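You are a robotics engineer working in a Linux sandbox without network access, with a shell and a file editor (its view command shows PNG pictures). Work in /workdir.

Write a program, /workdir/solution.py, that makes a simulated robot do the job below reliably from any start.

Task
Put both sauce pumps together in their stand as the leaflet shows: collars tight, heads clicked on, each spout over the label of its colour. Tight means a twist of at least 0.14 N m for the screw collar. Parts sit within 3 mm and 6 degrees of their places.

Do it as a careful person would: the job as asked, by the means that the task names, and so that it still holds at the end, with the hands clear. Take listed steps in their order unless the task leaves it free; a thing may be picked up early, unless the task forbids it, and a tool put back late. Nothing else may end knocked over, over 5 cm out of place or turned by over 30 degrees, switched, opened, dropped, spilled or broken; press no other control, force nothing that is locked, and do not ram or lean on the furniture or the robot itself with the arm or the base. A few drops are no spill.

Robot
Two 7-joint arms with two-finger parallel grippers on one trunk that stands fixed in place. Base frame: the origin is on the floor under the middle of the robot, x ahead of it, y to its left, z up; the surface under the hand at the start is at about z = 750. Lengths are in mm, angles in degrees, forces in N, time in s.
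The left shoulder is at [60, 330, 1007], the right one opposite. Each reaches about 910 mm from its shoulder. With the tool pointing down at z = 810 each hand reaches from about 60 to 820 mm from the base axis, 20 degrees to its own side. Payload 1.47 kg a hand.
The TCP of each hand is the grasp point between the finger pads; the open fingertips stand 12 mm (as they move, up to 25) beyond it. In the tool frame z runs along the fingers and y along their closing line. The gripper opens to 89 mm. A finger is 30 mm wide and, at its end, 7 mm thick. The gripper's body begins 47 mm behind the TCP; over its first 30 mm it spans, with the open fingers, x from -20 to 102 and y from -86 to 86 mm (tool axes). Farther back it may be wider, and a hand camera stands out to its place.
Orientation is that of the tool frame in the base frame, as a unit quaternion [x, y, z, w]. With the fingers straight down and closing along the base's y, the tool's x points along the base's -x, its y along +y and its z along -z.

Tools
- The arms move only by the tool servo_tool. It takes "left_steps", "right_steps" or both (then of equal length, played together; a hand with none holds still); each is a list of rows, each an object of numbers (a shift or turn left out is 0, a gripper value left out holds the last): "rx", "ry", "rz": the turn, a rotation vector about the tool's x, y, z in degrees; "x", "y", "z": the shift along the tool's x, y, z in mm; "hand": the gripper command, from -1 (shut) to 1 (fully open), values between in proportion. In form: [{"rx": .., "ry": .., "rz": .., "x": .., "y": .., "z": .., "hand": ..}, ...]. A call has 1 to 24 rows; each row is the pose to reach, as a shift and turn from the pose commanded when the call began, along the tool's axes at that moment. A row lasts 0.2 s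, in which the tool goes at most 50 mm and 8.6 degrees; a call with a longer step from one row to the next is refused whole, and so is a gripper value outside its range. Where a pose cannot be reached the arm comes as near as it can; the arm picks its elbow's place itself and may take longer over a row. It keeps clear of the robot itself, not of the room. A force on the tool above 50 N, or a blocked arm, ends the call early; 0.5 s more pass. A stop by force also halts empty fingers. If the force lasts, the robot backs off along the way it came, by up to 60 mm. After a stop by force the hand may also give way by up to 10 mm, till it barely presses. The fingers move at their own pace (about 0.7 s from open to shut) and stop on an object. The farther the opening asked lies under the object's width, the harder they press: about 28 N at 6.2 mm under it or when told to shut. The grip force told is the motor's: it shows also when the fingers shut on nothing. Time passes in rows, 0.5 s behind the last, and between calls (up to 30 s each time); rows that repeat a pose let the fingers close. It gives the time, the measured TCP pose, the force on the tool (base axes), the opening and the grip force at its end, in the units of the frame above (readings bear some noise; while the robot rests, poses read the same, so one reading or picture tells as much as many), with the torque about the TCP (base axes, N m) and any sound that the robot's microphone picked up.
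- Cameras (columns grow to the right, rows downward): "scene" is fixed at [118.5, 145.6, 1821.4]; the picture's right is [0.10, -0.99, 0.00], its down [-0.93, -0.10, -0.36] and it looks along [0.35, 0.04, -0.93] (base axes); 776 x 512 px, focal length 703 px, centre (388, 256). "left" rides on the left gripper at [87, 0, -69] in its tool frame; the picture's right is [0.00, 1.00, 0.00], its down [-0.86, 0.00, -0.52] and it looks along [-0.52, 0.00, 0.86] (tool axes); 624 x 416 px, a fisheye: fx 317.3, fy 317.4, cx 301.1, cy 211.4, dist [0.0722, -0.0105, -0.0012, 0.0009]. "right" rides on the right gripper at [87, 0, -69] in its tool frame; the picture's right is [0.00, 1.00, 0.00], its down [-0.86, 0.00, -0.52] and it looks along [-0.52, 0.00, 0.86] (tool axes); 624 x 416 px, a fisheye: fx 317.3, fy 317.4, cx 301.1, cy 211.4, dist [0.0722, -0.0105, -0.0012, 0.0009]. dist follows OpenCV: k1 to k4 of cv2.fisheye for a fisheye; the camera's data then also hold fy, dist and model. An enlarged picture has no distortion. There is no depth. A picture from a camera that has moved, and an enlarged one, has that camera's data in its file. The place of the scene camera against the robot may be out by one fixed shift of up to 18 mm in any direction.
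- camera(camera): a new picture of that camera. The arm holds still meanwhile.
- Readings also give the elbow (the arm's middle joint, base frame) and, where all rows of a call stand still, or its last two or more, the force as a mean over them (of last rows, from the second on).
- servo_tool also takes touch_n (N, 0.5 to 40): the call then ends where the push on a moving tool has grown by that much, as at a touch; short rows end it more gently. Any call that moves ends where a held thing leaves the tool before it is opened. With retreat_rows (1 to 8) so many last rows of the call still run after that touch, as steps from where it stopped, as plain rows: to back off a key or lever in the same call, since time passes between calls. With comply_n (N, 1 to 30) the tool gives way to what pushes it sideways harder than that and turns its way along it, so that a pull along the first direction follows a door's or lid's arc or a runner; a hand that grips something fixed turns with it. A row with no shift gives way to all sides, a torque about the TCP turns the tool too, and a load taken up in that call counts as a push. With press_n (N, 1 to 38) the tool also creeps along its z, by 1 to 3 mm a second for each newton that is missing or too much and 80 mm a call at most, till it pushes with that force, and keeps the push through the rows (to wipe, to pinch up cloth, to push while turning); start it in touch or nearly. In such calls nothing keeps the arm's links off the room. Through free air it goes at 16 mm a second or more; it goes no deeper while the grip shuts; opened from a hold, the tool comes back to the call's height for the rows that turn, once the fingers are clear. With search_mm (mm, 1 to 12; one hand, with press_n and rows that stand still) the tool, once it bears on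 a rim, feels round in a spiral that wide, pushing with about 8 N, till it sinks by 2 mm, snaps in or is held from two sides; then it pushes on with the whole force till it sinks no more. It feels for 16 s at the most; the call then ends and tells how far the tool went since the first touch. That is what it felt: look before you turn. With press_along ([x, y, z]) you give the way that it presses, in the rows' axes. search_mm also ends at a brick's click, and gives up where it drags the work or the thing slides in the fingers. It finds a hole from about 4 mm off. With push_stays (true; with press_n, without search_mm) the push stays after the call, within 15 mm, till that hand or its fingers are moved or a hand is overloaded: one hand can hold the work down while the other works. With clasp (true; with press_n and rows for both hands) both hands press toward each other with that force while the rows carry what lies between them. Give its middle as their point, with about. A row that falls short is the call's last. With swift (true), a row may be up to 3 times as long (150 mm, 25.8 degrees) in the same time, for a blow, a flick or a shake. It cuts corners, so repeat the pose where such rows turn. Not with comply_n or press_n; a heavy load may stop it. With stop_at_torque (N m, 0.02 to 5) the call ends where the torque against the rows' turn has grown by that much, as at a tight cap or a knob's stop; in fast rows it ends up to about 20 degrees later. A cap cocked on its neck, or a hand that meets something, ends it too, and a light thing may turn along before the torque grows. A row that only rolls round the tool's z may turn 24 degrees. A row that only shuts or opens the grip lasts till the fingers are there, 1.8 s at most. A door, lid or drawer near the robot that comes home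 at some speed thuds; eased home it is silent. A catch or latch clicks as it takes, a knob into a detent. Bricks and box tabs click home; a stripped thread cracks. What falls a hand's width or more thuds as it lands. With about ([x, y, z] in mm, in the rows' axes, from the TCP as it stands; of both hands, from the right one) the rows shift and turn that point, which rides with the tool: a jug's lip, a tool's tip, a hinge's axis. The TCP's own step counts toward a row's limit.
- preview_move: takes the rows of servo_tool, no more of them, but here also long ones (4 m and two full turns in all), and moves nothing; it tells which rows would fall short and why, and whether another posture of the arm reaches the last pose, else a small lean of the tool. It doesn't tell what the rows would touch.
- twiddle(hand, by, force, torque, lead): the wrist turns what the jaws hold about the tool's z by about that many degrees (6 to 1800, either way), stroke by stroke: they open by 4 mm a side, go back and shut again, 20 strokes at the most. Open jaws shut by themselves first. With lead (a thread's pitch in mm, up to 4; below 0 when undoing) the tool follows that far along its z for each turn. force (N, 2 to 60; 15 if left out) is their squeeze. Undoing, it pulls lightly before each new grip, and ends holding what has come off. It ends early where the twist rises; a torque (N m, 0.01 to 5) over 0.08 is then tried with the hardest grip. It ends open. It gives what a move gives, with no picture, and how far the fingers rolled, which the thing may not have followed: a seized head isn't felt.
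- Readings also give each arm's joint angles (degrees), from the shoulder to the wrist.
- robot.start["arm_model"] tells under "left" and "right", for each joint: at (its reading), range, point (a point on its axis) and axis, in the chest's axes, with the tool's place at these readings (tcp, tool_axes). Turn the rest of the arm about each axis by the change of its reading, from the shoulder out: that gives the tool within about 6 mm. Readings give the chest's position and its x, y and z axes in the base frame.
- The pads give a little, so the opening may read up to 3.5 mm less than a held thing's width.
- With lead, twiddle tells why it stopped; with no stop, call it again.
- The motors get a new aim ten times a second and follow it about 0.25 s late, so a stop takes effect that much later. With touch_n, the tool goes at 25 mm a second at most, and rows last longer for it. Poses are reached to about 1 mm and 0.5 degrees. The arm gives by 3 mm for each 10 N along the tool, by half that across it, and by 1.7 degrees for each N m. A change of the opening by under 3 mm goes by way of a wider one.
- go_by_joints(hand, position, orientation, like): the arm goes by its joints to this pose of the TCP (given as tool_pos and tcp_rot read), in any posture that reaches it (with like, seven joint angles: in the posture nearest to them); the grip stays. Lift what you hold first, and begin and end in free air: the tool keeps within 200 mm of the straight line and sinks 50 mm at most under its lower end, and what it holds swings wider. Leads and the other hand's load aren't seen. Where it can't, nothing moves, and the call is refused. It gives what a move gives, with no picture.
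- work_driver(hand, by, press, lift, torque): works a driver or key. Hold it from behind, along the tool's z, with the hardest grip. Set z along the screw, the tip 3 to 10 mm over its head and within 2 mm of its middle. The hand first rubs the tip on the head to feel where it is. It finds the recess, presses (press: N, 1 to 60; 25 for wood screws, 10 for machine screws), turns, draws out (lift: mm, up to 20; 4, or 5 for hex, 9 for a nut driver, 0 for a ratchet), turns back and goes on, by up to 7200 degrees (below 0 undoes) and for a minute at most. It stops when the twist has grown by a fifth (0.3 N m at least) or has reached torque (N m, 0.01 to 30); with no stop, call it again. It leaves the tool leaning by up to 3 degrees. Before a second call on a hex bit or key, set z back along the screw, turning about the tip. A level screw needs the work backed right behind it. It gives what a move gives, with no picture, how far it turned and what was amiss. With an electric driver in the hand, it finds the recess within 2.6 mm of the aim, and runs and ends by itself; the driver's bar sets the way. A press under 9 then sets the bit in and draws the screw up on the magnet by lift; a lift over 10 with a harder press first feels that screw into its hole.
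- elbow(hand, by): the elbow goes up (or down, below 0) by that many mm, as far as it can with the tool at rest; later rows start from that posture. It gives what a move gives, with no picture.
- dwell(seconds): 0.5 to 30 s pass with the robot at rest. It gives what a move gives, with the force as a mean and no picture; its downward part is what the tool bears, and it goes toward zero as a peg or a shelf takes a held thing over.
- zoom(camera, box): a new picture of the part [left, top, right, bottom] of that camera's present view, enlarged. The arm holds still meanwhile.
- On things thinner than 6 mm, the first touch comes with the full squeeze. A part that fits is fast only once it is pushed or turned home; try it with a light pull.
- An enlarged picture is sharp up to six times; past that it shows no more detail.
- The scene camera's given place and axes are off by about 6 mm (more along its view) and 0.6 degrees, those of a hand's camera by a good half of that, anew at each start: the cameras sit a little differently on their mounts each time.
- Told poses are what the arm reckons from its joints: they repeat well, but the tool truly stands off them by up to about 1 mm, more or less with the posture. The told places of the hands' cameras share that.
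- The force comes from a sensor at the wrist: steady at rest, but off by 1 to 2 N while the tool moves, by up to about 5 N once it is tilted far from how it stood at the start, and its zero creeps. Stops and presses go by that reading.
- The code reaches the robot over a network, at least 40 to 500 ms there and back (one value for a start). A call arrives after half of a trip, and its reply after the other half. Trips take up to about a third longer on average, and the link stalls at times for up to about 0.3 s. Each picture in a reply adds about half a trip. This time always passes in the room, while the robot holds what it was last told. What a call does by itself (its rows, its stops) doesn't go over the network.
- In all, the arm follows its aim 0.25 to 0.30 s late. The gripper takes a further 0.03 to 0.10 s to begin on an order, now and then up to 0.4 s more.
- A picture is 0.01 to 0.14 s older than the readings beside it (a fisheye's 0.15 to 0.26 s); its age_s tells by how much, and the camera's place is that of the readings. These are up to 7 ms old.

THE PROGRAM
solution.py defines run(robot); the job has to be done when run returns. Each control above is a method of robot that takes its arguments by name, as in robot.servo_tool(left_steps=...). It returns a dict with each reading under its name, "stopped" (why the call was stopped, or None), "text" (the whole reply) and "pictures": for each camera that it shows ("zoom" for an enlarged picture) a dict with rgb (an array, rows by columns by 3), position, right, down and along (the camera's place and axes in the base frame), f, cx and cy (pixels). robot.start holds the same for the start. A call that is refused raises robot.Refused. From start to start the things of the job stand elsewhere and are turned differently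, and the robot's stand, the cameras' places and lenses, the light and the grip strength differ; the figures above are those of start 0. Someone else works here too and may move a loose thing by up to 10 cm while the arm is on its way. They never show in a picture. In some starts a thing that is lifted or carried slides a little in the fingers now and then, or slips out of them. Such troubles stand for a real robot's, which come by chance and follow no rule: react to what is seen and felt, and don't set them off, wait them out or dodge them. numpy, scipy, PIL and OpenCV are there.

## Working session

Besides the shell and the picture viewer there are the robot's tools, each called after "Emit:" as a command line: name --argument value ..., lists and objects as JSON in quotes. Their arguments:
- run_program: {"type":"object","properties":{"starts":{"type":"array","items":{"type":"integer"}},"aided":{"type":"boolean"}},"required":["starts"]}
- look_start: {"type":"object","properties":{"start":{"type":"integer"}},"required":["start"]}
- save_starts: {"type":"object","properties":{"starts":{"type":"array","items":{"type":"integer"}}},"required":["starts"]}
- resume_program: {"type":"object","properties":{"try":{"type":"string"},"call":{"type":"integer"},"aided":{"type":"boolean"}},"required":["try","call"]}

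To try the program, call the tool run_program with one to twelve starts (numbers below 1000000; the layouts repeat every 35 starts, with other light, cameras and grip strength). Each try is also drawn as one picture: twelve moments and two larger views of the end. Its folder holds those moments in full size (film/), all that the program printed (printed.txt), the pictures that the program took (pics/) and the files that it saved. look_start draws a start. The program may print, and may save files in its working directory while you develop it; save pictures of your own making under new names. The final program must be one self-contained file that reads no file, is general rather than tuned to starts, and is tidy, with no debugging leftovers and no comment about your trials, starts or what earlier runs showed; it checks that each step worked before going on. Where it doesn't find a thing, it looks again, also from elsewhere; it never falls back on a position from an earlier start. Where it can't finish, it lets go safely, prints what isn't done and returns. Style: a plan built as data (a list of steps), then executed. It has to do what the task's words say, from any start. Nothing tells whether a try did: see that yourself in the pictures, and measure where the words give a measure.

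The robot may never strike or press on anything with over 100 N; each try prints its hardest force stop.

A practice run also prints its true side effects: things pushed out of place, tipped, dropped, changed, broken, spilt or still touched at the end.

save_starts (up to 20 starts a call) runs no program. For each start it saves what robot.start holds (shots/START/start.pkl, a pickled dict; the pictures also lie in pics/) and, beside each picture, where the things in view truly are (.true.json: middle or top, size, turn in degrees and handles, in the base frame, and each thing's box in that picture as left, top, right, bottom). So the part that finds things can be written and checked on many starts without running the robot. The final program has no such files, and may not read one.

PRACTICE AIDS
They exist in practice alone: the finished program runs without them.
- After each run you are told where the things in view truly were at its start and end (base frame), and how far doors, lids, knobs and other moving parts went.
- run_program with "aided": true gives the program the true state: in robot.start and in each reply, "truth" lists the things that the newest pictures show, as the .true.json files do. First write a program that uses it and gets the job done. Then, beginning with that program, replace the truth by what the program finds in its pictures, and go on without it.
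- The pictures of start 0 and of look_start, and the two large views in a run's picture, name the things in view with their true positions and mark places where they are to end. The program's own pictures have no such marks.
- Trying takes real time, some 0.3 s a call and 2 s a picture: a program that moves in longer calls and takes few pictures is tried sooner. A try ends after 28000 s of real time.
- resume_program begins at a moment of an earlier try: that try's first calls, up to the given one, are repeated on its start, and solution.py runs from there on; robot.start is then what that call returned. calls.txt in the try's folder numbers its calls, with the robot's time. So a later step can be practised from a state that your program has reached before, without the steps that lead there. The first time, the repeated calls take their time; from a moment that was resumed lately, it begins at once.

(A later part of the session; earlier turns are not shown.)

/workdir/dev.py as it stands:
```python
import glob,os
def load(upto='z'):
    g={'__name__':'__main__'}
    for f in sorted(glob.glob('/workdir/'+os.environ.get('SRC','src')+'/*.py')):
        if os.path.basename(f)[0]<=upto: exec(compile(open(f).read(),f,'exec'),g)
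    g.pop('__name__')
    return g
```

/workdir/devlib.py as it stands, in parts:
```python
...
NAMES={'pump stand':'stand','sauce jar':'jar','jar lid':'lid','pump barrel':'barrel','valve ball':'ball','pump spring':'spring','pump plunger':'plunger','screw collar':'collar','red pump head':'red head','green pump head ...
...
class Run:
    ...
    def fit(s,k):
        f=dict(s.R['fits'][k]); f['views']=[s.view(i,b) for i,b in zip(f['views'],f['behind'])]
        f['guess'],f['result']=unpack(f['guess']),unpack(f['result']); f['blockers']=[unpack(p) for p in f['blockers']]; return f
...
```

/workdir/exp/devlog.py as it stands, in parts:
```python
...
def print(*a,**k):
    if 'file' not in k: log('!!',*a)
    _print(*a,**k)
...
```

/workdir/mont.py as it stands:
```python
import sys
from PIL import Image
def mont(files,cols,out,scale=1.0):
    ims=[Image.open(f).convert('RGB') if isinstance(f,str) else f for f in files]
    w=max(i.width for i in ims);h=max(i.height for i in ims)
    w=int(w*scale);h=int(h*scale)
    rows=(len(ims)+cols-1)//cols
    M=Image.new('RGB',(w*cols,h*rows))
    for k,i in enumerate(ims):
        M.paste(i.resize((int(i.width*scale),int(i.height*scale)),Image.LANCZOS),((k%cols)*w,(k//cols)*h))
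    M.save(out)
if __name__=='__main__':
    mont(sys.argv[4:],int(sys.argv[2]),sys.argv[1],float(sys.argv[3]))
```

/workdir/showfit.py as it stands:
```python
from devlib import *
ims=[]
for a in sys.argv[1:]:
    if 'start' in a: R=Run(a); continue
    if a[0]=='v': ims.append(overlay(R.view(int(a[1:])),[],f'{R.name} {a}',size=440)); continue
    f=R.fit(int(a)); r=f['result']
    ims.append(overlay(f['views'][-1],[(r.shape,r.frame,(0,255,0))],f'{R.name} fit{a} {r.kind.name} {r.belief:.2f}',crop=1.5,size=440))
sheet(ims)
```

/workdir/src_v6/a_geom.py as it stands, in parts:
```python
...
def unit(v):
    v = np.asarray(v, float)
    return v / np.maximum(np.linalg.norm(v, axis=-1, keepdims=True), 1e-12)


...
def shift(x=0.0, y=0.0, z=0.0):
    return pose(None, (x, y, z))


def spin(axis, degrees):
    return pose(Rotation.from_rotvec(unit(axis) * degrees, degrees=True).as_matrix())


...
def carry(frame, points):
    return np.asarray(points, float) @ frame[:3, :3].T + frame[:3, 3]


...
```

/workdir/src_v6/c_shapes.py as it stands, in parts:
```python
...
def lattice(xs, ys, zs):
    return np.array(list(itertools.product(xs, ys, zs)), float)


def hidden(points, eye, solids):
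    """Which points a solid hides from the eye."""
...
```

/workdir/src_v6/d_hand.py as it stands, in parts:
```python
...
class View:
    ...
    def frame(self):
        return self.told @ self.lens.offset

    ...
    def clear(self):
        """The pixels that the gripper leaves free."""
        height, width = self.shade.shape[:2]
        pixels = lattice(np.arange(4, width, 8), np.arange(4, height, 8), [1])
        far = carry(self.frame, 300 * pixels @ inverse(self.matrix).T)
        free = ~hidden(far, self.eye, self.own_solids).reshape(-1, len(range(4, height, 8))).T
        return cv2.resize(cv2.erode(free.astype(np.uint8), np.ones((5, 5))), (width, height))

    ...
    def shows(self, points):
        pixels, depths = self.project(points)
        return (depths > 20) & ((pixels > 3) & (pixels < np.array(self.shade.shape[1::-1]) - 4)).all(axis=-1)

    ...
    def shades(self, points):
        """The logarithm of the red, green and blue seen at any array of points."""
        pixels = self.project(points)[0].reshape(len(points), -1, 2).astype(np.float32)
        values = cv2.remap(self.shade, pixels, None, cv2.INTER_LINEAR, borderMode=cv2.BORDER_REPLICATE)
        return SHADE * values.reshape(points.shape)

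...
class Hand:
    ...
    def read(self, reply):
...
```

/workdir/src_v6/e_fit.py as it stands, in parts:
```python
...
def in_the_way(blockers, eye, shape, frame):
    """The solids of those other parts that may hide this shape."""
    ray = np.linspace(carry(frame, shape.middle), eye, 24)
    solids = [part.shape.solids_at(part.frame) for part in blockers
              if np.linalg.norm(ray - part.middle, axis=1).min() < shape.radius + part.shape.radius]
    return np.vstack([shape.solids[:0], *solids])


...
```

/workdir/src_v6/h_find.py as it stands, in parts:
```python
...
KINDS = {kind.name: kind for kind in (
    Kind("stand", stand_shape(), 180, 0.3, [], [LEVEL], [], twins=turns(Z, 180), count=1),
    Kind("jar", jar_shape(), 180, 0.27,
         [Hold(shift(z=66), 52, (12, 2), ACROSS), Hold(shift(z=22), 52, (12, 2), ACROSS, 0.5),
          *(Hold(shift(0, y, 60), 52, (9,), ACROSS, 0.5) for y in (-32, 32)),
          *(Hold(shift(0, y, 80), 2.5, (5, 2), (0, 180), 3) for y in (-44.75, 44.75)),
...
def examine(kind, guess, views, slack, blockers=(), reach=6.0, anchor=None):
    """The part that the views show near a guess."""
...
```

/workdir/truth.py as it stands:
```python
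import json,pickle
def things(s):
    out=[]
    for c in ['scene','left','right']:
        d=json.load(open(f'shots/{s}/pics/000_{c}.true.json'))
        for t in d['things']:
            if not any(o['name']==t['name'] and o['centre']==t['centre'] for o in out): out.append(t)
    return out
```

```bash
cd /workdir; export OMP_NUM_THREADS=1 OPENBLAS_NUM_THREADS=1; cat > t_inv.py <<'E'
from devlib import *
PIV={'lid':10,'jar':44,'collar':8}
for name in sys.argv[1:]:
    R=Run(name)
    for k,f0 in enumerate(R.R['fits']):
        kn=f0['result'][0]
        if kn not in PIV or f0['held'] or f0['anchor'] is not None or f0['result'][2]<1: continue
        f=R.fit(k); r=f['result']
        c=[t for t in f['views'][-1].truth if NAMES.get(t['name'])==kn]
        t=min(c,key=lambda t:np.linalg.norm(r.middle-t['centre'])) if c else None
        if t is None or np.linalg.norm(r.middle-t['centre'])>12: continue
        inv=shift(z=PIV[kn])@spin(X,180)@shift(z=-PIV[kn])
        s=examine(r.kind,r.frame@inv,f['views'],(1.5,1.5,2,2,2,2),f['blockers'],5)
        wrong=abs(r.tilt-t['tilt'])>abs(180-r.tilt-t['tilt'])
        print(name,k,kn,len(f['views']),f"tilt {r.tilt:.0f} true {t['tilt']} b {r.belief:.2f} inv {s.belief:.2f} ratio {s.belief/r.belief:.2f}",'WRONG' if wrong else '',flush=True)
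        R.cache.clear()
E
(python3 t_inv.py 021_start{13,15,16,17,19,22} 020_start{36,37,41,42,43,45} > /tmp/inv1.txt &  python3 t_inv.py 021_start{27,28,29,33,45,47} 020_start{46,47,49,53,59,66} > /tmp/inv2.txt; wait); cat /tmp/inv?.txt | wc -l; cat /tmp/inv?.txt | awk '$14>0.85 || /WRONG/'
```

```text
468
021_start13 2 jar 1 tilt 0 true 0 b 2.94 inv 2.91 ratio 0.99 
021_start13 3 jar 2 tilt 0 true 0 b 2.74 inv 2.78 ratio 1.02 
021_start13 9 jar 1 tilt 12 true 12 b 2.87 inv 3.16 ratio 1.10 
021_start13 10 jar 2 tilt 12 true 12 b 2.58 inv 2.89 ratio 1.12 
021_start15 2 jar 1 tilt 8 true 8 b 3.24 inv 3.11 ratio 0.96 
021_start15 3 jar 2 tilt 8 true 8 b 2.80 inv 2.83 ratio 1.01 
021_start15 9 jar 1 tilt 0 true 0 b 3.10 inv 3.25 ratio 1.05 
021_start15 10 jar 2 tilt 0 true 0 b 3.11 inv 3.25 ratio 1.04 
021_start16 3 jar 1 tilt 0 true 0 b 3.21 inv 3.33 ratio 1.04 
021_start16 4 jar 2 tilt 0 true 0 b 3.08 inv 3.22 ratio 1.05 
021_start16 10 jar 1 tilt 0 true 0 b 2.69 inv 2.60 ratio 0.97 
021_start17 2 jar 1 tilt 7 true 7 b 3.08 inv 3.05 ratio 0.99 
021_start17 3 jar 2 tilt 7 true 7 b 2.81 inv 2.89 ratio 1.03 
021_start17 4 jar 2 tilt 0 true 0 b 2.02 inv 2.08 ratio 1.03 
021_start17 19 jar 2 tilt 97 true 83 b 2.50 inv 2.46 ratio 0.98 WRONG
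021_start17 20 jar 1 tilt 96 true 83 b 2.12 inv 2.64 ratio 1.24 WRONG
021_start17 21 jar 2 tilt 97 true 83 b 2.29 inv 2.82 ratio 1.23 WRONG
021_start19 1 jar 1 tilt 0 true 0 b 2.98 inv 3.29 ratio 1.10 
021_start19 2 jar 2 tilt 0 true 0 b 2.73 inv 3.20 ratio 1.17 
021_start19 9 jar 1 tilt 0 true 0 b 3.25 inv 3.20 ratio 0.99 
021_start19 10 jar 2 tilt 0 true 0 b 3.17 inv 3.01 ratio 0.95 
021_start19 15 jar 1 tilt 1 true 0 b 2.41 inv 2.15 ratio 0.89 
021_start19 18 lid 2 tilt 1 true 180 b 2.06 inv 2.39 ratio 1.16 WRONG
021_start19 19 lid 1 tilt 1 true 180 b 2.51 inv 2.77 ratio 1.10 WRONG
021_start19 20 lid 2 tilt 1 true 180 b 2.49 inv 2.96 ratio 1.19 WRONG
021_start19 21 lid 2 tilt 2 true 180 b 1.94 inv 2.21 ratio 1.14 WRONG
021_start19 22 lid 1 tilt 1 true 180 b 2.04 inv 2.69 ratio 1.32 WRONG
021_start19 23 lid 2 tilt 0 true 180 b 1.93 inv 2.94 ratio 1.52 WRONG
021_start19 28 lid 1 tilt 0 true 180 b 2.67 inv 3.16 ratio 1.18 WRONG
021_start22 5 jar 1 tilt 0 true 0 b 3.08 inv 3.39 ratio 1.10 
021_start22 6 jar 2 tilt 0 true 0 b 2.53 inv 2.80 ratio 1.11 
021_start22 7 jar 2 tilt 0 true 0 b 2.08 inv 1.80 ratio 0.87 
021_start22 8 jar 1 tilt 0 true 0 b 3.14 inv 3.40 ratio 1.08 
021_start22 9 jar 2 tilt 0 true 0 b 2.89 inv 3.16 ratio 1.09 
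021_start22 15 jar 1 tilt 0 true 0 b 2.87 inv 3.01 ratio 1.05 
021_start22 16 jar 2 tilt 0 true 0 b 2.56 inv 2.69 ratio 1.05 
020_start36 4 jar 2 tilt 6 true 6 b 2.13 inv 2.23 ratio 1.05 
020_start36 5 jar 1 tilt 6 true 6 b 3.20 inv 3.06 ratio 0.96 
020_start36 12 jar 1 tilt 12 true 12 b 3.02 inv 3.24 ratio 1.07 
020_start36 13 jar 2 tilt 12 true 12 b 2.80 inv 3.11 ratio 1.11 
020_start37 2 jar 2 tilt 9 true 8 b 1.70 inv 1.83 ratio 1.07 
020_start37 3 jar 1 tilt 0 true 0 b 2.77 inv 3.03 ratio 1.09 
020_start37 4 jar 2 tilt 0 true 0 b 2.65 inv 3.00 ratio 1.13 
020_start37 10 jar 1 tilt 8 true 8 b 2.32 inv 2.97 ratio 1.28 
020_start37 16 jar 1 tilt 0 true 0 b 2.49 inv 2.26 ratio 0.91 
020_start41 4 jar 1 tilt 0 true 0 b 3.00 inv 3.07 ratio 1.02 
020_start41 5 jar 2 tilt 0 true 0 b 2.87 inv 2.87 ratio 1.00 
020_start41 11 jar 1 tilt 13 true 13 b 2.90 inv 2.99 ratio 1.03 
020_start41 12 jar 2 tilt 13 true 13 b 2.70 inv 2.90 ratio 1.07 
020_start41 14 jar 1 tilt 0 true 0 b 2.57 inv 2.64 ratio 1.03 
020_start41 15 jar 1 tilt 0 true 0 b 2.81 inv 2.87 ratio 1.02 
020_start41 16 jar 2 tilt 0 true 0 b 2.68 inv 2.78 ratio 1.04 
020_start42 1 jar 1 tilt 0 true 0 b 3.17 inv 3.45 ratio 1.09 
020_start42 2 jar 2 tilt 0 true 0 b 2.86 inv 3.19 ratio 1.12 
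020_start42 8 jar 1 tilt 0 true 0 b 2.69 inv 2.96 ratio 1.10 
020_start42 9 jar 2 tilt 0 true 0 b 2.62 inv 3.04 ratio 1.16 
020_start42 14 jar 1 tilt 0 true 0 b 3.08 inv 3.08 ratio 1.00 
020_start43 15 jar 1 tilt 0 true 0 b 2.52 inv 2.20 ratio 0.88 
021_start27 2 jar 2 tilt 8 true 8 b 1.54 inv 1.67 ratio 1.08 
021_start27 5 jar 1 tilt 0 true 0 b 3.04 inv 3.21 ratio 1.06 
021_start27 6 jar 2 tilt 0 true 0 b 2.79 inv 2.97 ratio 1.06 
021_start27 12 jar 1 tilt 8 true 8 b 2.94 inv 3.44 ratio 1.17 
021_start27 13 jar 2 tilt 8 true 8 b 2.63 inv 3.04 ratio 1.15 
021_start27 18 jar 1 tilt 0 true 0 b 2.53 inv 2.26 ratio 0.89 
021_start28 9 jar 1 tilt 7 true 6 b 2.97 inv 3.26 ratio 1.10 
021_start28 10 jar 2 tilt 6 true 6 b 2.74 inv 3.12 ratio 1.14 
021_start28 16 jar 1 tilt 0 true 0 b 2.67 inv 3.39 ratio 1.27 
021_start28 18 jar 2 tilt 0 true 0 b 2.42 inv 2.65 ratio 1.10 
021_start28 19 jar 1 tilt 0 true 0 b 2.86 inv 3.14 ratio 1.10 
021_start28 20 jar 2 tilt 0 true 0 b 2.53 inv 2.85 ratio 1.13 
021_start28 22 jar 1 tilt 0 true 0 b 2.81 inv 3.19 ratio 1.13 
021_start28 23 jar 1 tilt 0 true 0 b 3.20 inv 3.38 ratio 1.06 
021_start28 24 jar 2 tilt 0 true 0 b 2.84 inv 3.01 ratio 1.06 
021_start29 5 jar 1 tilt 0 true 0 b 3.12 inv 3.35 ratio 1.08 
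021_start29 6 jar 2 tilt 0 true 0 b 3.04 inv 3.28 ratio 1.08 
021_start29 12 jar 1 tilt 0 true 0 b 3.07 inv 3.24 ratio 1.05 
021_start29 13 jar 2 tilt 0 true 0 b 2.95 inv 3.09 ratio 1.05 
021_start29 28 lid 2 tilt 1 true 180 b 2.51 inv 2.98 ratio 1.19 WRONG
021_start29 29 lid 1 tilt 1 true 180 b 2.64 inv 3.43 ratio 1.30 WRONG
021_start29 30 lid 2 tilt 1 true 180 b 2.45 inv 3.56 ratio 1.45 WRONG
021_start29 35 lid 1 tilt 0 true 180 b 2.61 inv 3.44 ratio 1.32 WRONG
021_start33 3 jar 1 tilt 0 true 0 b 3.23 inv 3.12 ratio 0.97 
021_start33 4 jar 2 tilt 0 true 0 b 2.89 inv 2.73 ratio 0.94 
021_start33 10 jar 1 tilt 0 true 0 b 2.65 inv 2.87 ratio 1.08 
021_start33 11 jar 2 tilt 0 true 0 b 2.39 inv 2.59 ratio 1.09 
021_start33 14 jar 2 tilt 90 true 90 b 2.01 inv 1.95 ratio 0.97 
021_start33 15 jar 1 tilt 91 true 90 b 1.67 inv 2.09 ratio 1.26 
021_start33 16 jar 2 tilt 91 true 90 b 1.33 inv 1.58 ratio 1.19 
021_start33 20 jar 2 tilt 90 true 90 b 1.97 inv 1.89 ratio 0.96 
021_start33 21 jar 1 tilt 90 true 90 b 2.72 inv 2.82 ratio 1.04 
021_start33 22 jar 2 tilt 89 true 90 b 2.72 inv 2.71 ratio 1.00 
021_start33 24 jar 1 tilt 90 true 90 b 2.73 inv 2.74 ratio 1.00 
021_start33 25 jar 1 tilt 90 true 90 b 2.50 inv 2.84 ratio 1.14 
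021_start33 26 jar 2 tilt 90 true 90 b 2.57 inv 2.97 ratio 1.16 
021_start33 30 jar 2 tilt 1 true 90 b 1.00 inv 1.41 ratio 1.40 WRONG
021_start33 31 jar 2 tilt 90 true 90 b 2.14 inv 2.17 ratio 1.02 
021_start33 32 jar 1 tilt 91 true 90 b 1.78 inv 2.60 ratio 1.46 
021_start33 33 jar 2 tilt 90 true 90 b 1.62 inv 2.67 ratio 1.65 
021_start33 36 jar 1 tilt 2 true 180 b 1.12 inv 1.48 ratio 1.32 WRONG
021_start33 43 jar 1 tilt 90 true 90 b 1.68 inv 3.00 ratio 1.78 
021_start33 44 jar 2 tilt 90 true 90 b 2.32 inv 2.83 ratio 1.22 
021_start33 49 jar 2 tilt 1 true 0 b 2.25 inv 2.28 ratio 1.02 
021_start33 50 jar 1 tilt 0 true 0 b 2.80 inv 2.89 ratio 1.03 
021_start33 51 jar 2 tilt 0 true 0 b 2.71 inv 2.86 ratio 1.05 
021_start45 1 jar 1 tilt 5 true 5 b 2.47 inv 2.82 ratio 1.14 
021_start45 2 jar 2 tilt 5 true 5 b 2.45 inv 2.60 ratio 1.06 
021_start45 7 jar 1 tilt 0 true 0 b 2.56 inv 2.61 ratio 1.02 
021_start45 8 jar 1 tilt 7 true 7 b 2.60 inv 3.18 ratio 1.22 
021_start45 9 jar 2 tilt 8 true 7 b 2.57 inv 3.17 ratio 1.24 
021_start45 11 jar 1 tilt 0 true 0 b 3.06 inv 3.31 ratio 1.08 
021_start45 12 jar 1 tilt 0 true 0 b 2.82 inv 3.05 ratio 1.08 
021_start45 13 jar 2 tilt 0 true 0 b 2.29 inv 2.82 ratio 1.23 
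021_start45 18 jar 1 tilt 2 true 0 b 2.17 inv 2.58 ratio 1.19 
021_start45 99 collar 2 tilt 10 true 14 b 1.67 inv 1.78 ratio 1.07 
021_start45 109 collar 2 tilt 15 true 14 b 1.44 inv 1.32 ratio 0.92 
021_start47 0 jar 1 tilt 9 true 9 b 3.00 inv 2.87 ratio 0.96 
021_start47 1 jar 2 tilt 9 true 9 b 2.26 inv 2.57 ratio 1.14 
021_start47 7 jar 1 tilt 0 true 0 b 2.92 inv 2.95 ratio 1.01 
021_start47 8 jar 2 tilt 0 true 0 b 2.32 inv 2.36 ratio 1.01 
021_start47 9 jar 2 tilt 1 true 0 b 1.81 inv 1.65 ratio 0.91 
021_start47 10 jar 1 tilt 0 true 0 b 2.99 inv 2.96 ratio 0.99 
021_start47 11 jar 2 tilt 0 true 0 b 2.84 inv 2.73 ratio 0.96 
020_start46 1 jar 1 tilt 0 true 0 b 3.14 inv 3.49 ratio 1.11 
020_start46 2 jar 2 tilt 0 true 0 b 2.88 inv 3.27 ratio 1.13 
020_start46 8 jar 1 tilt 0 true 0 b 3.05 inv 3.13 ratio 1.03 
020_start46 9 jar 2 tilt 0 true 0 b 2.82 inv 2.93 ratio 1.04 
020_start46 14 jar 1 tilt 0 true 0 b 2.34 inv 2.30 ratio 0.98 
020_start49 9 jar 1 tilt 0 true 0 b 3.18 inv 3.46 ratio 1.09 
020_start49 10 jar 2 tilt 0 true 0 b 3.09 inv 3.33 ratio 1.08 
020_start49 16 jar 1 tilt 11 true 11 b 2.83 inv 3.02 ratio 1.07 
020_start49 17 jar 2 tilt 11 true 11 b 2.49 inv 2.77 ratio 1.11 
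020_start53 6 jar 1 tilt 0 true 0 b 2.98 inv 3.05 ratio 1.02 
020_start53 7 jar 2 tilt 0 true 0 b 2.81 inv 2.90 ratio 1.03 
020_start59 0 jar 2 tilt 0 true 0 b 1.83 inv 1.73 ratio 0.95 
020_start59 1 jar 1 tilt 0 true 0 b 3.13 inv 3.30 ratio 1.05 
020_start59 2 jar 2 tilt 0 true 0 b 2.79 inv 2.85 ratio 1.02 
020_start59 8 jar 1 tilt 6 true 6 b 2.76 inv 3.30 ratio 1.19 
020_start59 9 jar 2 tilt 6 true 6 b 2.78 inv 3.27 ratio 1.18 
020_start59 11 jar 1 tilt 1 true 0 b 2.84 inv 3.02 ratio 1.06 
020_start59 12 jar 1 tilt 0 true 0 b 2.94 inv 3.12 ratio 1.06 
020_start59 13 jar 2 tilt 0 true 0 b 2.62 inv 2.83 ratio 1.08 
020_start59 16 jar 1 tilt 90 true 90 b 2.81 inv 2.61 ratio 0.93 
020_start59 17 jar 2 tilt 90 true 90 b 2.36 inv 2.19 ratio 0.93 
020_start59 18 jar 1 tilt 90 true 90 b 3.14 inv 3.26 ratio 1.04 
020_start59 19 jar 2 tilt 90 true 90 b 2.39 inv 2.39 ratio 1.00 
020_start59 20 jar 1 tilt 91 true 90 b 3.43 inv 3.47 ratio 1.01 
020_start59 21 jar 2 tilt 90 true 90 b 2.65 inv 2.77 ratio 1.05 
020_start59 22 jar 2 tilt 90 true 90 b 1.68 inv 1.54 ratio 0.92 
020_start59 23 jar 1 tilt 90 true 90 b 2.92 inv 2.60 ratio 0.89 
020_start59 24 jar 2 tilt 90 true 90 b 2.81 inv 2.48 ratio 0.88 
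020_start59 25 jar 1 tilt 90 true 90 b 3.07 inv 2.87 ratio 0.94 
020_start59 26 jar 1 tilt 90 true 90 b 2.95 inv 2.78 ratio 0.94 
020_start59 27 jar 2 tilt 90 true 90 b 2.78 inv 2.60 ratio 0.94 
020_start59 28 jar 1 tilt 90 true 90 b 3.01 inv 2.73 ratio 0.91 
020_start59 29 jar 2 tilt 90 true 90 b 2.55 inv 2.34 ratio 0.92 
020_start66 3 jar 1 tilt 0 true 0 b 3.01 inv 3.16 ratio 1.05 
020_start66 4 jar 2 tilt 0 true 0 b 2.78 inv 2.95 ratio 1.06 
020_start66 10 jar 1 tilt 5 true 5 b 2.46 inv 2.85 ratio 1.16 
020_start66 11 jar 2 tilt 5 true 5 b 2.40 inv 2.72 ratio 1.13 
020_start66 16 jar 1 tilt 0 true 0 b 2.76 inv 2.99 ratio 1.08 
```

```bash
cd /workdir; export OMP_NUM_THREADS=1 OPENBLAS_NUM_THREADS=1; python3 showfit.py 021_start33 14 15 20 32 36 43 021_start17 19 20 020_start59 16 23 021_start45 8 021_start28 16
```

```text
(no output)
```

View /workdir/v/a.png

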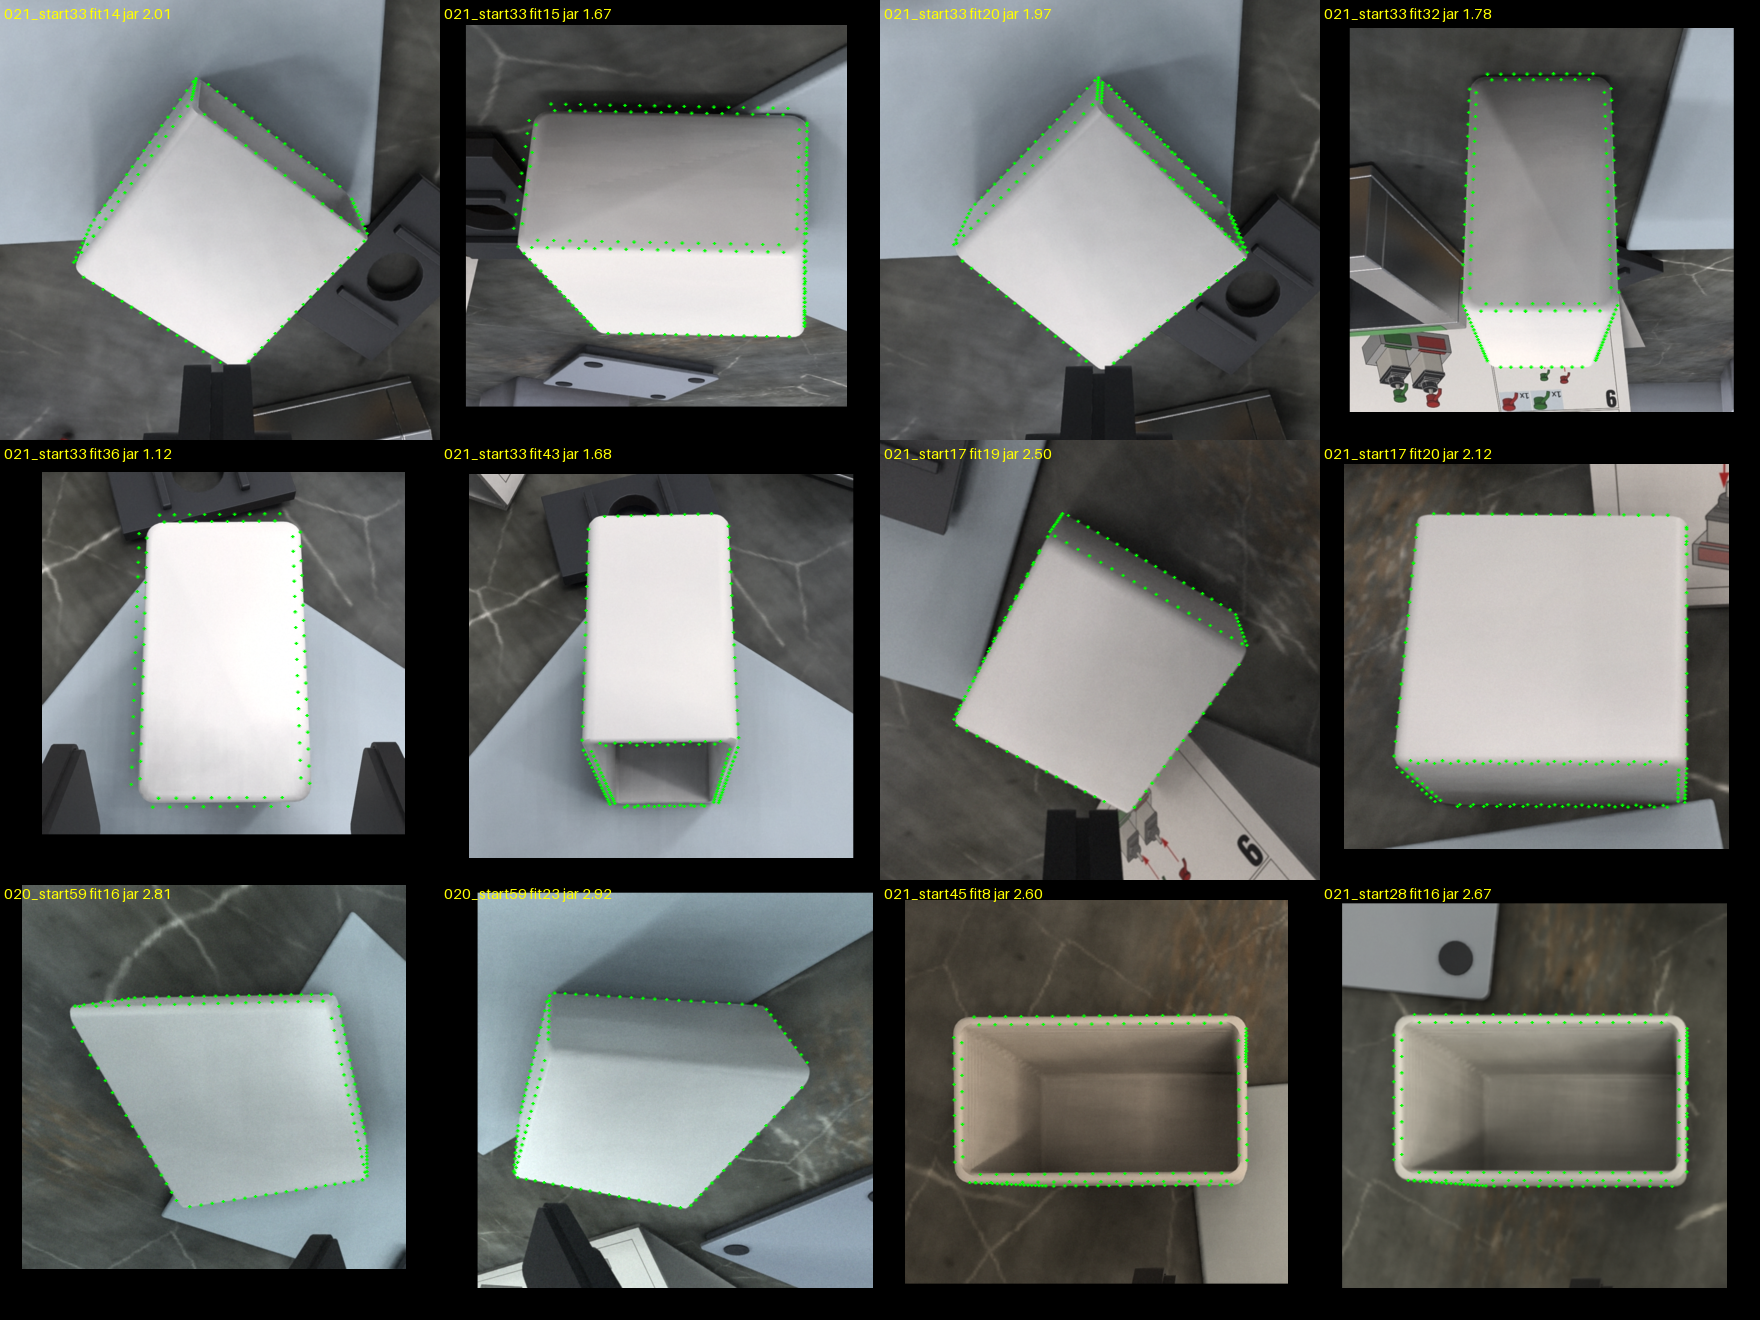

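```bash
cd /workdir; export OMP_NUM_THREADS=1 OPENBLAS_NUM_THREADS=1; cat > t_open.py <<'E'
from devlib import *
def ends(frame,views,blockers):
    out=[]
    for view in views:
        for z,s in ((88,1),(0,-1)):
            n=s*frame[:3,2]; c=carry(frame,z*Z); cos=n@unit(view.eye-c)
            if cos<0.2: continue
            pts=carry(frame,lattice(np.linspace(-19,19,7),np.linspace(-39,39,13),[z]))
            ok=view.shows(pts)&~hidden(pts,view.eye,np.vstack([view.own_solids,in_the_way(blockers,view.eye,KINDS['jar'].shape,frame)]))
            if ok.mean()<0.6: continue
            g=view.shades(pts[ok]).mean(axis=1)
            out.append(f"{'top' if s>0 else 'BOT'} c{cos:.2f} {np.ptp(np.percentile(g,(7,93))):.2f}")
    return out
for name in sys.argv[1:]:
    R=Run(name)
    for k,f0 in enumerate(R.R['fits']):
        kn=f0['result'][0]
        if kn!='jar' or f0['held'] or f0['anchor'] is not None or f0['result'][2]<1: continue
        f=R.fit(k); r=f['result']
        c=[t for t in f['views'][-1].truth if NAMES.get(t['name'])==kn]
        t=min(c,key=lambda t:np.linalg.norm(r.middle-t['centre'])) if c else None
        print(name,k,f"t{r.tilt:.0f}/{t and t['tilt']}",ends(r.frame,f['views'],f['blockers']),flush=True)
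        R.cache.clear()
print(t)
E
python3 t_open.py 021_start{33,17,45,28} 020_start{59,66,49} 019_start14 | tr -d "'"
```

```text
021_start33 3 t0/0 [top c0.89 0.71]
021_start33 4 t0/0 [top c0.89 0.71, top c0.75 0.79]
021_start33 9 t0/0 [top c0.82 0.88]
021_start33 10 t0/0 [top c0.90 0.68]
021_start33 11 t0/0 [top c0.90 0.68, top c0.76 0.73]
021_start33 12 t30/0 []
021_start33 14 t90/90 []
021_start33 15 t91/90 [top c0.85 0.45]
021_start33 16 t91/90 [top c0.85 0.46, top c0.94 0.50]
021_start33 20 t90/90 []
021_start33 21 t90/90 []
021_start33 22 t89/90 []
021_start33 24 t90/90 []
021_start33 25 t90/90 [top c0.32 0.72]
021_start33 26 t90/90 [top c0.33 0.74]
021_start33 29 t1/90 [top c0.21 0.99]
021_start33 30 t1/90 [top c0.87 0.13, top c0.87 0.18]
021_start33 31 t90/90 []
021_start33 32 t91/90 [top c0.87 0.56]
021_start33 33 t90/90 [top c0.87 0.56, top c0.98 0.47]
021_start33 36 t2/180 [top c0.97 0.14]
021_start33 38 t180/180 [BOT c0.87 0.14, BOT c0.87 0.13]
021_start33 39 t180/180 [BOT c0.84 0.06]
021_start33 40 t180/180 [BOT c0.84 0.05, BOT c0.84 0.02]
021_start33 42 t90/90 [BOT c0.81 0.30]
021_start33 43 t90/90 [top c0.27 0.72]
021_start33 44 t90/90 [top c0.27 0.72]
021_start33 47 t9/0 []
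021_start33 49 t1/0 [top c0.87 0.85, top c0.87 0.62]
021_start33 50 t0/0 [top c0.91 0.75]
021_start33 51 t0/0 [top c0.91 0.75, top c0.78 0.85]
021_start33 56 t0/0 [top c0.85 0.76]
021_start17 2 t7/7 [top c0.89 0.74]
021_start17 3 t7/7 [top c0.89 0.75, top c0.75 0.88]
021_start17 4 t0/0 [top c0.87 0.97, top c0.87 0.54]
021_start17 5 t0/0 [top c0.89 0.75]
021_start17 6 t0/0 [top c0.89 0.75, top c0.74 0.90]
021_start17 11 t0/0 [top c0.83 0.74]
021_start17 12 t9/9 [top c0.96 0.62]
021_start17 13 t9/9 [top c0.96 0.62, top c0.90 0.71]
021_start17 16 t16/0 []
021_start17 18 t42/83 []
021_start17 19 t97/83 []
021_start17 20 t96/83 [top c0.29 0.74]
021_start17 21 t97/83 [top c0.29 0.70]
021_start17 25 t16/0 []
021_start17 30 t89/0 [BOT c0.27 0.64]
021_start45 1 t5/5 [top c0.98 0.66]
021_start45 2 t5/5 [top c0.99 0.67, top c0.91 0.68]
021_start45 7 t0/0 [top c0.96 0.88]
021_start45 8 t7/7 [top c0.97 0.83]
021_start45 9 t8/7 [top c0.97 0.82, top c0.96 0.76]
021_start45 11 t0/0 [top c0.97 0.68]
021_start45 12 t0/0 [top c0.98 0.77]
021_start45 13 t0/0 [top c0.98 0.75, top c0.90 0.94]
021_start45 18 t2/0 [top c0.96 0.91]
021_start28 9 t7/6 [top c0.73 0.99]
021_start28 10 t6/6 [top c0.73 0.99, top c0.54 0.83]
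021_start28 15 t0/0 [top c0.64 0.58]
021_start28 16 t0/0 [top c0.97 0.79]
021_start28 17 t0/0 [top c0.97 0.78, top c0.96 0.97]
021_start28 18 t0/0 [top c0.98 0.70, top c0.98 0.87]
021_start28 19 t0/0 [top c0.91 0.65]
021_start28 20 t0/0 [top c0.91 0.65, top c0.94 0.86]
021_start28 22 t0/0 [top c0.93 0.58]
021_start28 23 t0/0 [top c0.89 0.69]
021_start28 24 t0/0 [top c0.89 0.70, top c0.75 0.84]
021_start28 29 t0/0 [top c0.83 0.71]
020_start59 0 t0/0 [top c0.87 0.89, top c0.87 0.74]
020_start59 1 t0/0 [top c0.89 0.75]
020_start59 2 t0/0 [top c0.89 0.75, top c0.74 0.88]
020_start59 7 t0/0 [top c0.82 0.87]
020_start59 8 t6/6 [top c0.97 0.86]
020_start59 9 t6/6 [top c0.97 0.86, top c0.95 0.61]
020_start59 11 t1/0 [top c0.96 0.59]
020_start59 12 t0/0 [top c0.89 0.91]
020_start59 13 t0/0 [top c0.89 0.91, top c0.74 0.99]
020_start59 14 t55/0 [top c0.74 0.86]
020_start59 15 t90/90 [BOT c0.41 0.30]
020_start59 16 t90/90 []
020_start59 17 t90/90 []
020_start59 18 t90/90 []
020_start59 19 t90/90 []
020_start59 20 t91/90 []
020_start59 21 t90/90 []
020_start59 22 t90/90 [BOT c0.38 0.24, BOT c0.21 0.19]
020_start59 23 t90/90 []
020_start59 24 t90/90 []
020_start59 25 t90/90 []
020_start59 26 t90/90 []
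020_start59 27 t90/90 []
020_start59 28 t90/90 []
020_start59 29 t90/90 []
020_start66 3 t0/0 [top c0.90 0.57]
020_start66 4 t0/0 [top c0.90 0.57, top c0.77 0.61]
020_start66 9 t0/0 [top c0.84 0.78]
020_start66 10 t5/5 [top c0.99 0.73]
020_start66 11 t5/5 [top c0.99 0.73, top c0.92 0.74]
020_start66 16 t0/0 [top c0.96 0.81]
020_start49 9 t0/0 [top c0.90 0.64]
020_start49 10 t0/0 [top c0.90 0.63, top c0.75 0.67]
020_start49 15 t0/0 [top c0.83 0.86]
020_start49 16 t11/11 [top c0.54 0.59]
020_start49 17 t11/11 [top c0.54 0.59, top c0.32 0.57]
020_start49 22 t0/0 [top c0.43 0.43]
019_start14 3 t0/0 [top c0.90 0.64]
019_start14 4 t0/0 [top c0.90 0.68, top c0.79 0.72]
019_start14 8 t11/11 [top c0.99 0.80]
019_start14 9 t11/11 [top c0.99 0.79, top c0.99 0.87]
019_start14 20 t11/11 [top c0.71 0.68, top c0.60 0.48]
019_start14 22 t118/105 [BOT c0.69 0.38]
019_start14 23 t11/11 [top c0.99 0.81]
019_start14 24 t11/11 [top c0.99 0.81, top c0.99 0.86]
019_start14 29 t0/0 [top c1.00 0.83]
019_start14 36 t42/0 []
019_start14 37 t158/105 [BOT c0.67 0.50, BOT c0.97 0.77]
019_start14 44 t149/105 [BOT c0.49 0.44, BOT c0.98 0.79]
019_start14 47 t90/105 []
019_start14 49 t89/105 [top c0.35 0.92]
019_start14 53 t98/105 [BOT c0.44 0.24]
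{name: sauce jar, centre: [631.0, 417.0, 794.0], size: [52.0, 92.0, 88.0], yaw: -110.0, tilt: 105, foot_top_z: [758.0, 831.0]}
```

```bash
cd /workdir; export OMP_NUM_THREADS=1 OPENBLAS_NUM_THREADS=1; python3 - <<'E'
s=open('t_open.py').read()
a=s.index("            pts=carry"); b=s.index("    return out")
s=s[:a]+'''            rings=np.array([np.vstack([lattice((-26+d,26-d),np.linspace(-36,36,9),[z]),lattice(np.linspace(-16,16,5),(-46+d,46-d),[z])]) for d in (0.5,1.2,2,6,7.5)])
            pts=carry(frame,rings)
            ok=view.shows(pts[1])&~hidden(pts[1]+n,view.eye,np.vstack([view.own_solids,in_the_way(blockers,view.eye,KINDS['jar'].shape,frame)]))
            if ok.mean()<0.6: continue
            g=view.shades(pts[:,ok]).mean(axis=2)
            d=g[1]-g[3]; e=np.abs(g[:3].max(axis=0)-2*g[3]+g[4])
            out.append(f"{'top' if s>0 else 'BOT'} c{cos:.2f} {np.median(d):.2f} {np.median(e):.2f}")
'''+s[b:]
open('t_open.py','w').write(s)
E
python3 t_open.py 021_start{33,17,45} 020_start{59,49} 019_start14 | tr -d "'" | grep -v '\[\]'
```

```text
021_start33 3 t0/0 [top c0.89 0.63 0.58]
021_start33 4 t0/0 [top c0.89 0.64 0.57, top c0.75 0.47 0.38]
021_start33 9 t0/0 [top c0.82 0.54 0.48]
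021_start33 10 t0/0 [top c0.90 0.54 0.50]
021_start33 11 t0/0 [top c0.90 0.55 0.49, top c0.76 0.48 0.50]
021_start33 15 t91/90 [top c0.85 -0.04 0.10]
021_start33 16 t91/90 [top c0.85 -0.04 0.12, top c0.94 0.02 0.27]
021_start33 25 t90/90 [top c0.32 -0.05 0.28]
021_start33 26 t90/90 [top c0.33 0.06 0.43]
021_start33 29 t1/90 [top c0.21 -0.04 0.03]
021_start33 30 t1/90 [top c0.87 -0.06 0.03, top c0.87 -0.19 0.09]
021_start33 32 t91/90 [top c0.87 -0.03 0.06]
021_start33 33 t90/90 [top c0.87 -0.03 0.06, top c0.98 -0.07 0.18]
021_start33 36 t2/180 [top c0.97 -0.50 0.24]
021_start33 38 t180/180 [BOT c0.87 -0.01 0.02, BOT c0.87 -0.12 0.04]
021_start33 39 t180/180 [BOT c0.84 -0.05 0.01]
021_start33 40 t180/180 [BOT c0.84 -0.04 0.01, BOT c0.84 -0.02 0.00]
021_start33 42 t90/90 [BOT c0.81 -0.01 0.06]
021_start33 43 t90/90 [top c0.27 0.06 0.18]
021_start33 44 t90/90 [top c0.27 0.12 0.21]
021_start33 49 t1/0 [top c0.87 0.54 0.51, top c0.87 0.63 0.60]
021_start33 50 t0/0 [top c0.91 0.57 0.36]
021_start33 51 t0/0 [top c0.91 0.57 0.37, top c0.78 0.37 0.28]
021_start33 56 t0/0 [top c0.85 0.53 0.45]
021_start17 2 t7/7 [top c0.89 0.55 0.43]
021_start17 3 t7/7 [top c0.89 0.54 0.42, top c0.75 0.38 0.34]
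021_start17 4 t0/0 [top c0.87 0.40 0.37, top c0.87 0.62 0.58]
021_start17 5 t0/0 [top c0.89 0.51 0.39]
021_start17 6 t0/0 [top c0.89 0.50 0.39, top c0.74 0.39 0.35]
021_start17 11 t0/0 [top c0.83 0.57 0.54]
021_start17 12 t9/9 [top c0.96 0.66 0.62]
021_start17 13 t9/9 [top c0.96 0.65 0.63, top c0.90 0.70 0.67]
021_start17 20 t96/83 [top c0.29 -0.10 0.16]
021_start17 21 t97/83 [top c0.29 -0.04 0.12]
021_start17 30 t89/0 [BOT c0.27 0.03 0.04]
021_start45 1 t5/5 [top c0.98 0.59 0.55]
021_start45 2 t5/5 [top c0.99 0.61 0.57, top c0.91 0.58 0.64]
021_start45 7 t0/0 [top c0.96 0.56 0.46]
021_start45 8 t7/7 [top c0.97 0.56 0.63]
021_start45 9 t8/7 [top c0.97 0.57 0.62, top c0.96 0.39 0.35]
021_start45 11 t0/0 [top c0.97 0.53 0.44]
021_start45 12 t0/0 [top c0.98 0.54 0.41]
021_start45 13 t0/0 [top c0.98 0.55 0.40, top c0.90 0.42 0.41]
021_start45 18 t2/0 [top c0.96 0.28 0.39]
020_start59 0 t0/0 [top c0.87 0.50 0.49, top c0.87 0.59 0.61]
020_start59 1 t0/0 [top c0.89 0.63 0.56]
020_start59 2 t0/0 [top c0.89 0.62 0.56, top c0.74 0.52 0.32]
020_start59 7 t0/0 [top c0.82 0.57 0.53]
020_start59 8 t6/6 [top c0.97 0.58 0.66]
020_start59 9 t6/6 [top c0.97 0.59 0.67, top c0.95 0.57 0.48]
020_start59 11 t1/0 [top c0.96 0.53 0.50]
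020_start59 12 t0/0 [top c0.89 0.46 0.34]
020_start59 13 t0/0 [top c0.89 0.45 0.33, top c0.74 0.38 0.38]
020_start59 14 t55/0 [top c0.74 0.02 0.04]
020_start59 15 t90/90 [BOT c0.41 -0.03 0.04]
020_start59 22 t90/90 [BOT c0.38 -0.03 0.06, BOT c0.21 -0.06 0.04]
020_start49 9 t0/0 [top c0.90 0.63 0.55]
020_start49 10 t0/0 [top c0.90 0.63 0.56, top c0.75 0.57 0.56]
020_start49 15 t0/0 [top c0.83 0.55 0.50]
020_start49 16 t11/11 [top c0.54 0.26 0.28]
020_start49 17 t11/11 [top c0.54 0.28 0.29, top c0.32 0.15 0.16]
020_start49 22 t0/0 [top c0.43 0.27 0.22]
019_start14 3 t0/0 [top c0.90 0.62 0.58]
019_start14 4 t0/0 [top c0.90 0.61 0.57, top c0.79 0.61 0.60]
019_start14 8 t11/11 [top c0.99 0.57 0.35]
019_start14 9 t11/11 [top c0.99 0.57 0.35, top c0.99 0.59 0.45]
019_start14 20 t11/11 [top c0.71 0.36 0.40, top c0.60 0.30 0.30]
019_start14 22 t118/105 [BOT c0.69 0.02 0.09]
019_start14 23 t11/11 [top c0.99 0.56 0.35]
019_start14 24 t11/11 [top c0.99 0.55 0.35, top c0.99 0.58 0.47]
019_start14 29 t0/0 [top c1.00 0.48 0.42]
019_start14 37 t158/105 [BOT c0.67 -0.02 0.05, BOT c0.97 0.01 0.03]
019_start14 44 t149/105 [BOT c0.49 -0.04 0.06, BOT c0.98 0.00 0.02]
019_start14 49 t89/105 [top c0.35 0.00 0.03]
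019_start14 53 t98/105 [BOT c0.44 -0.00 0.03]
{name: sauce jar, centre: [631.0, 417.0, 794.0], size: [52.0, 92.0, 88.0], yaw: -110.0, tilt: 105, foot_top_z: [758.0, 831.0]}
```

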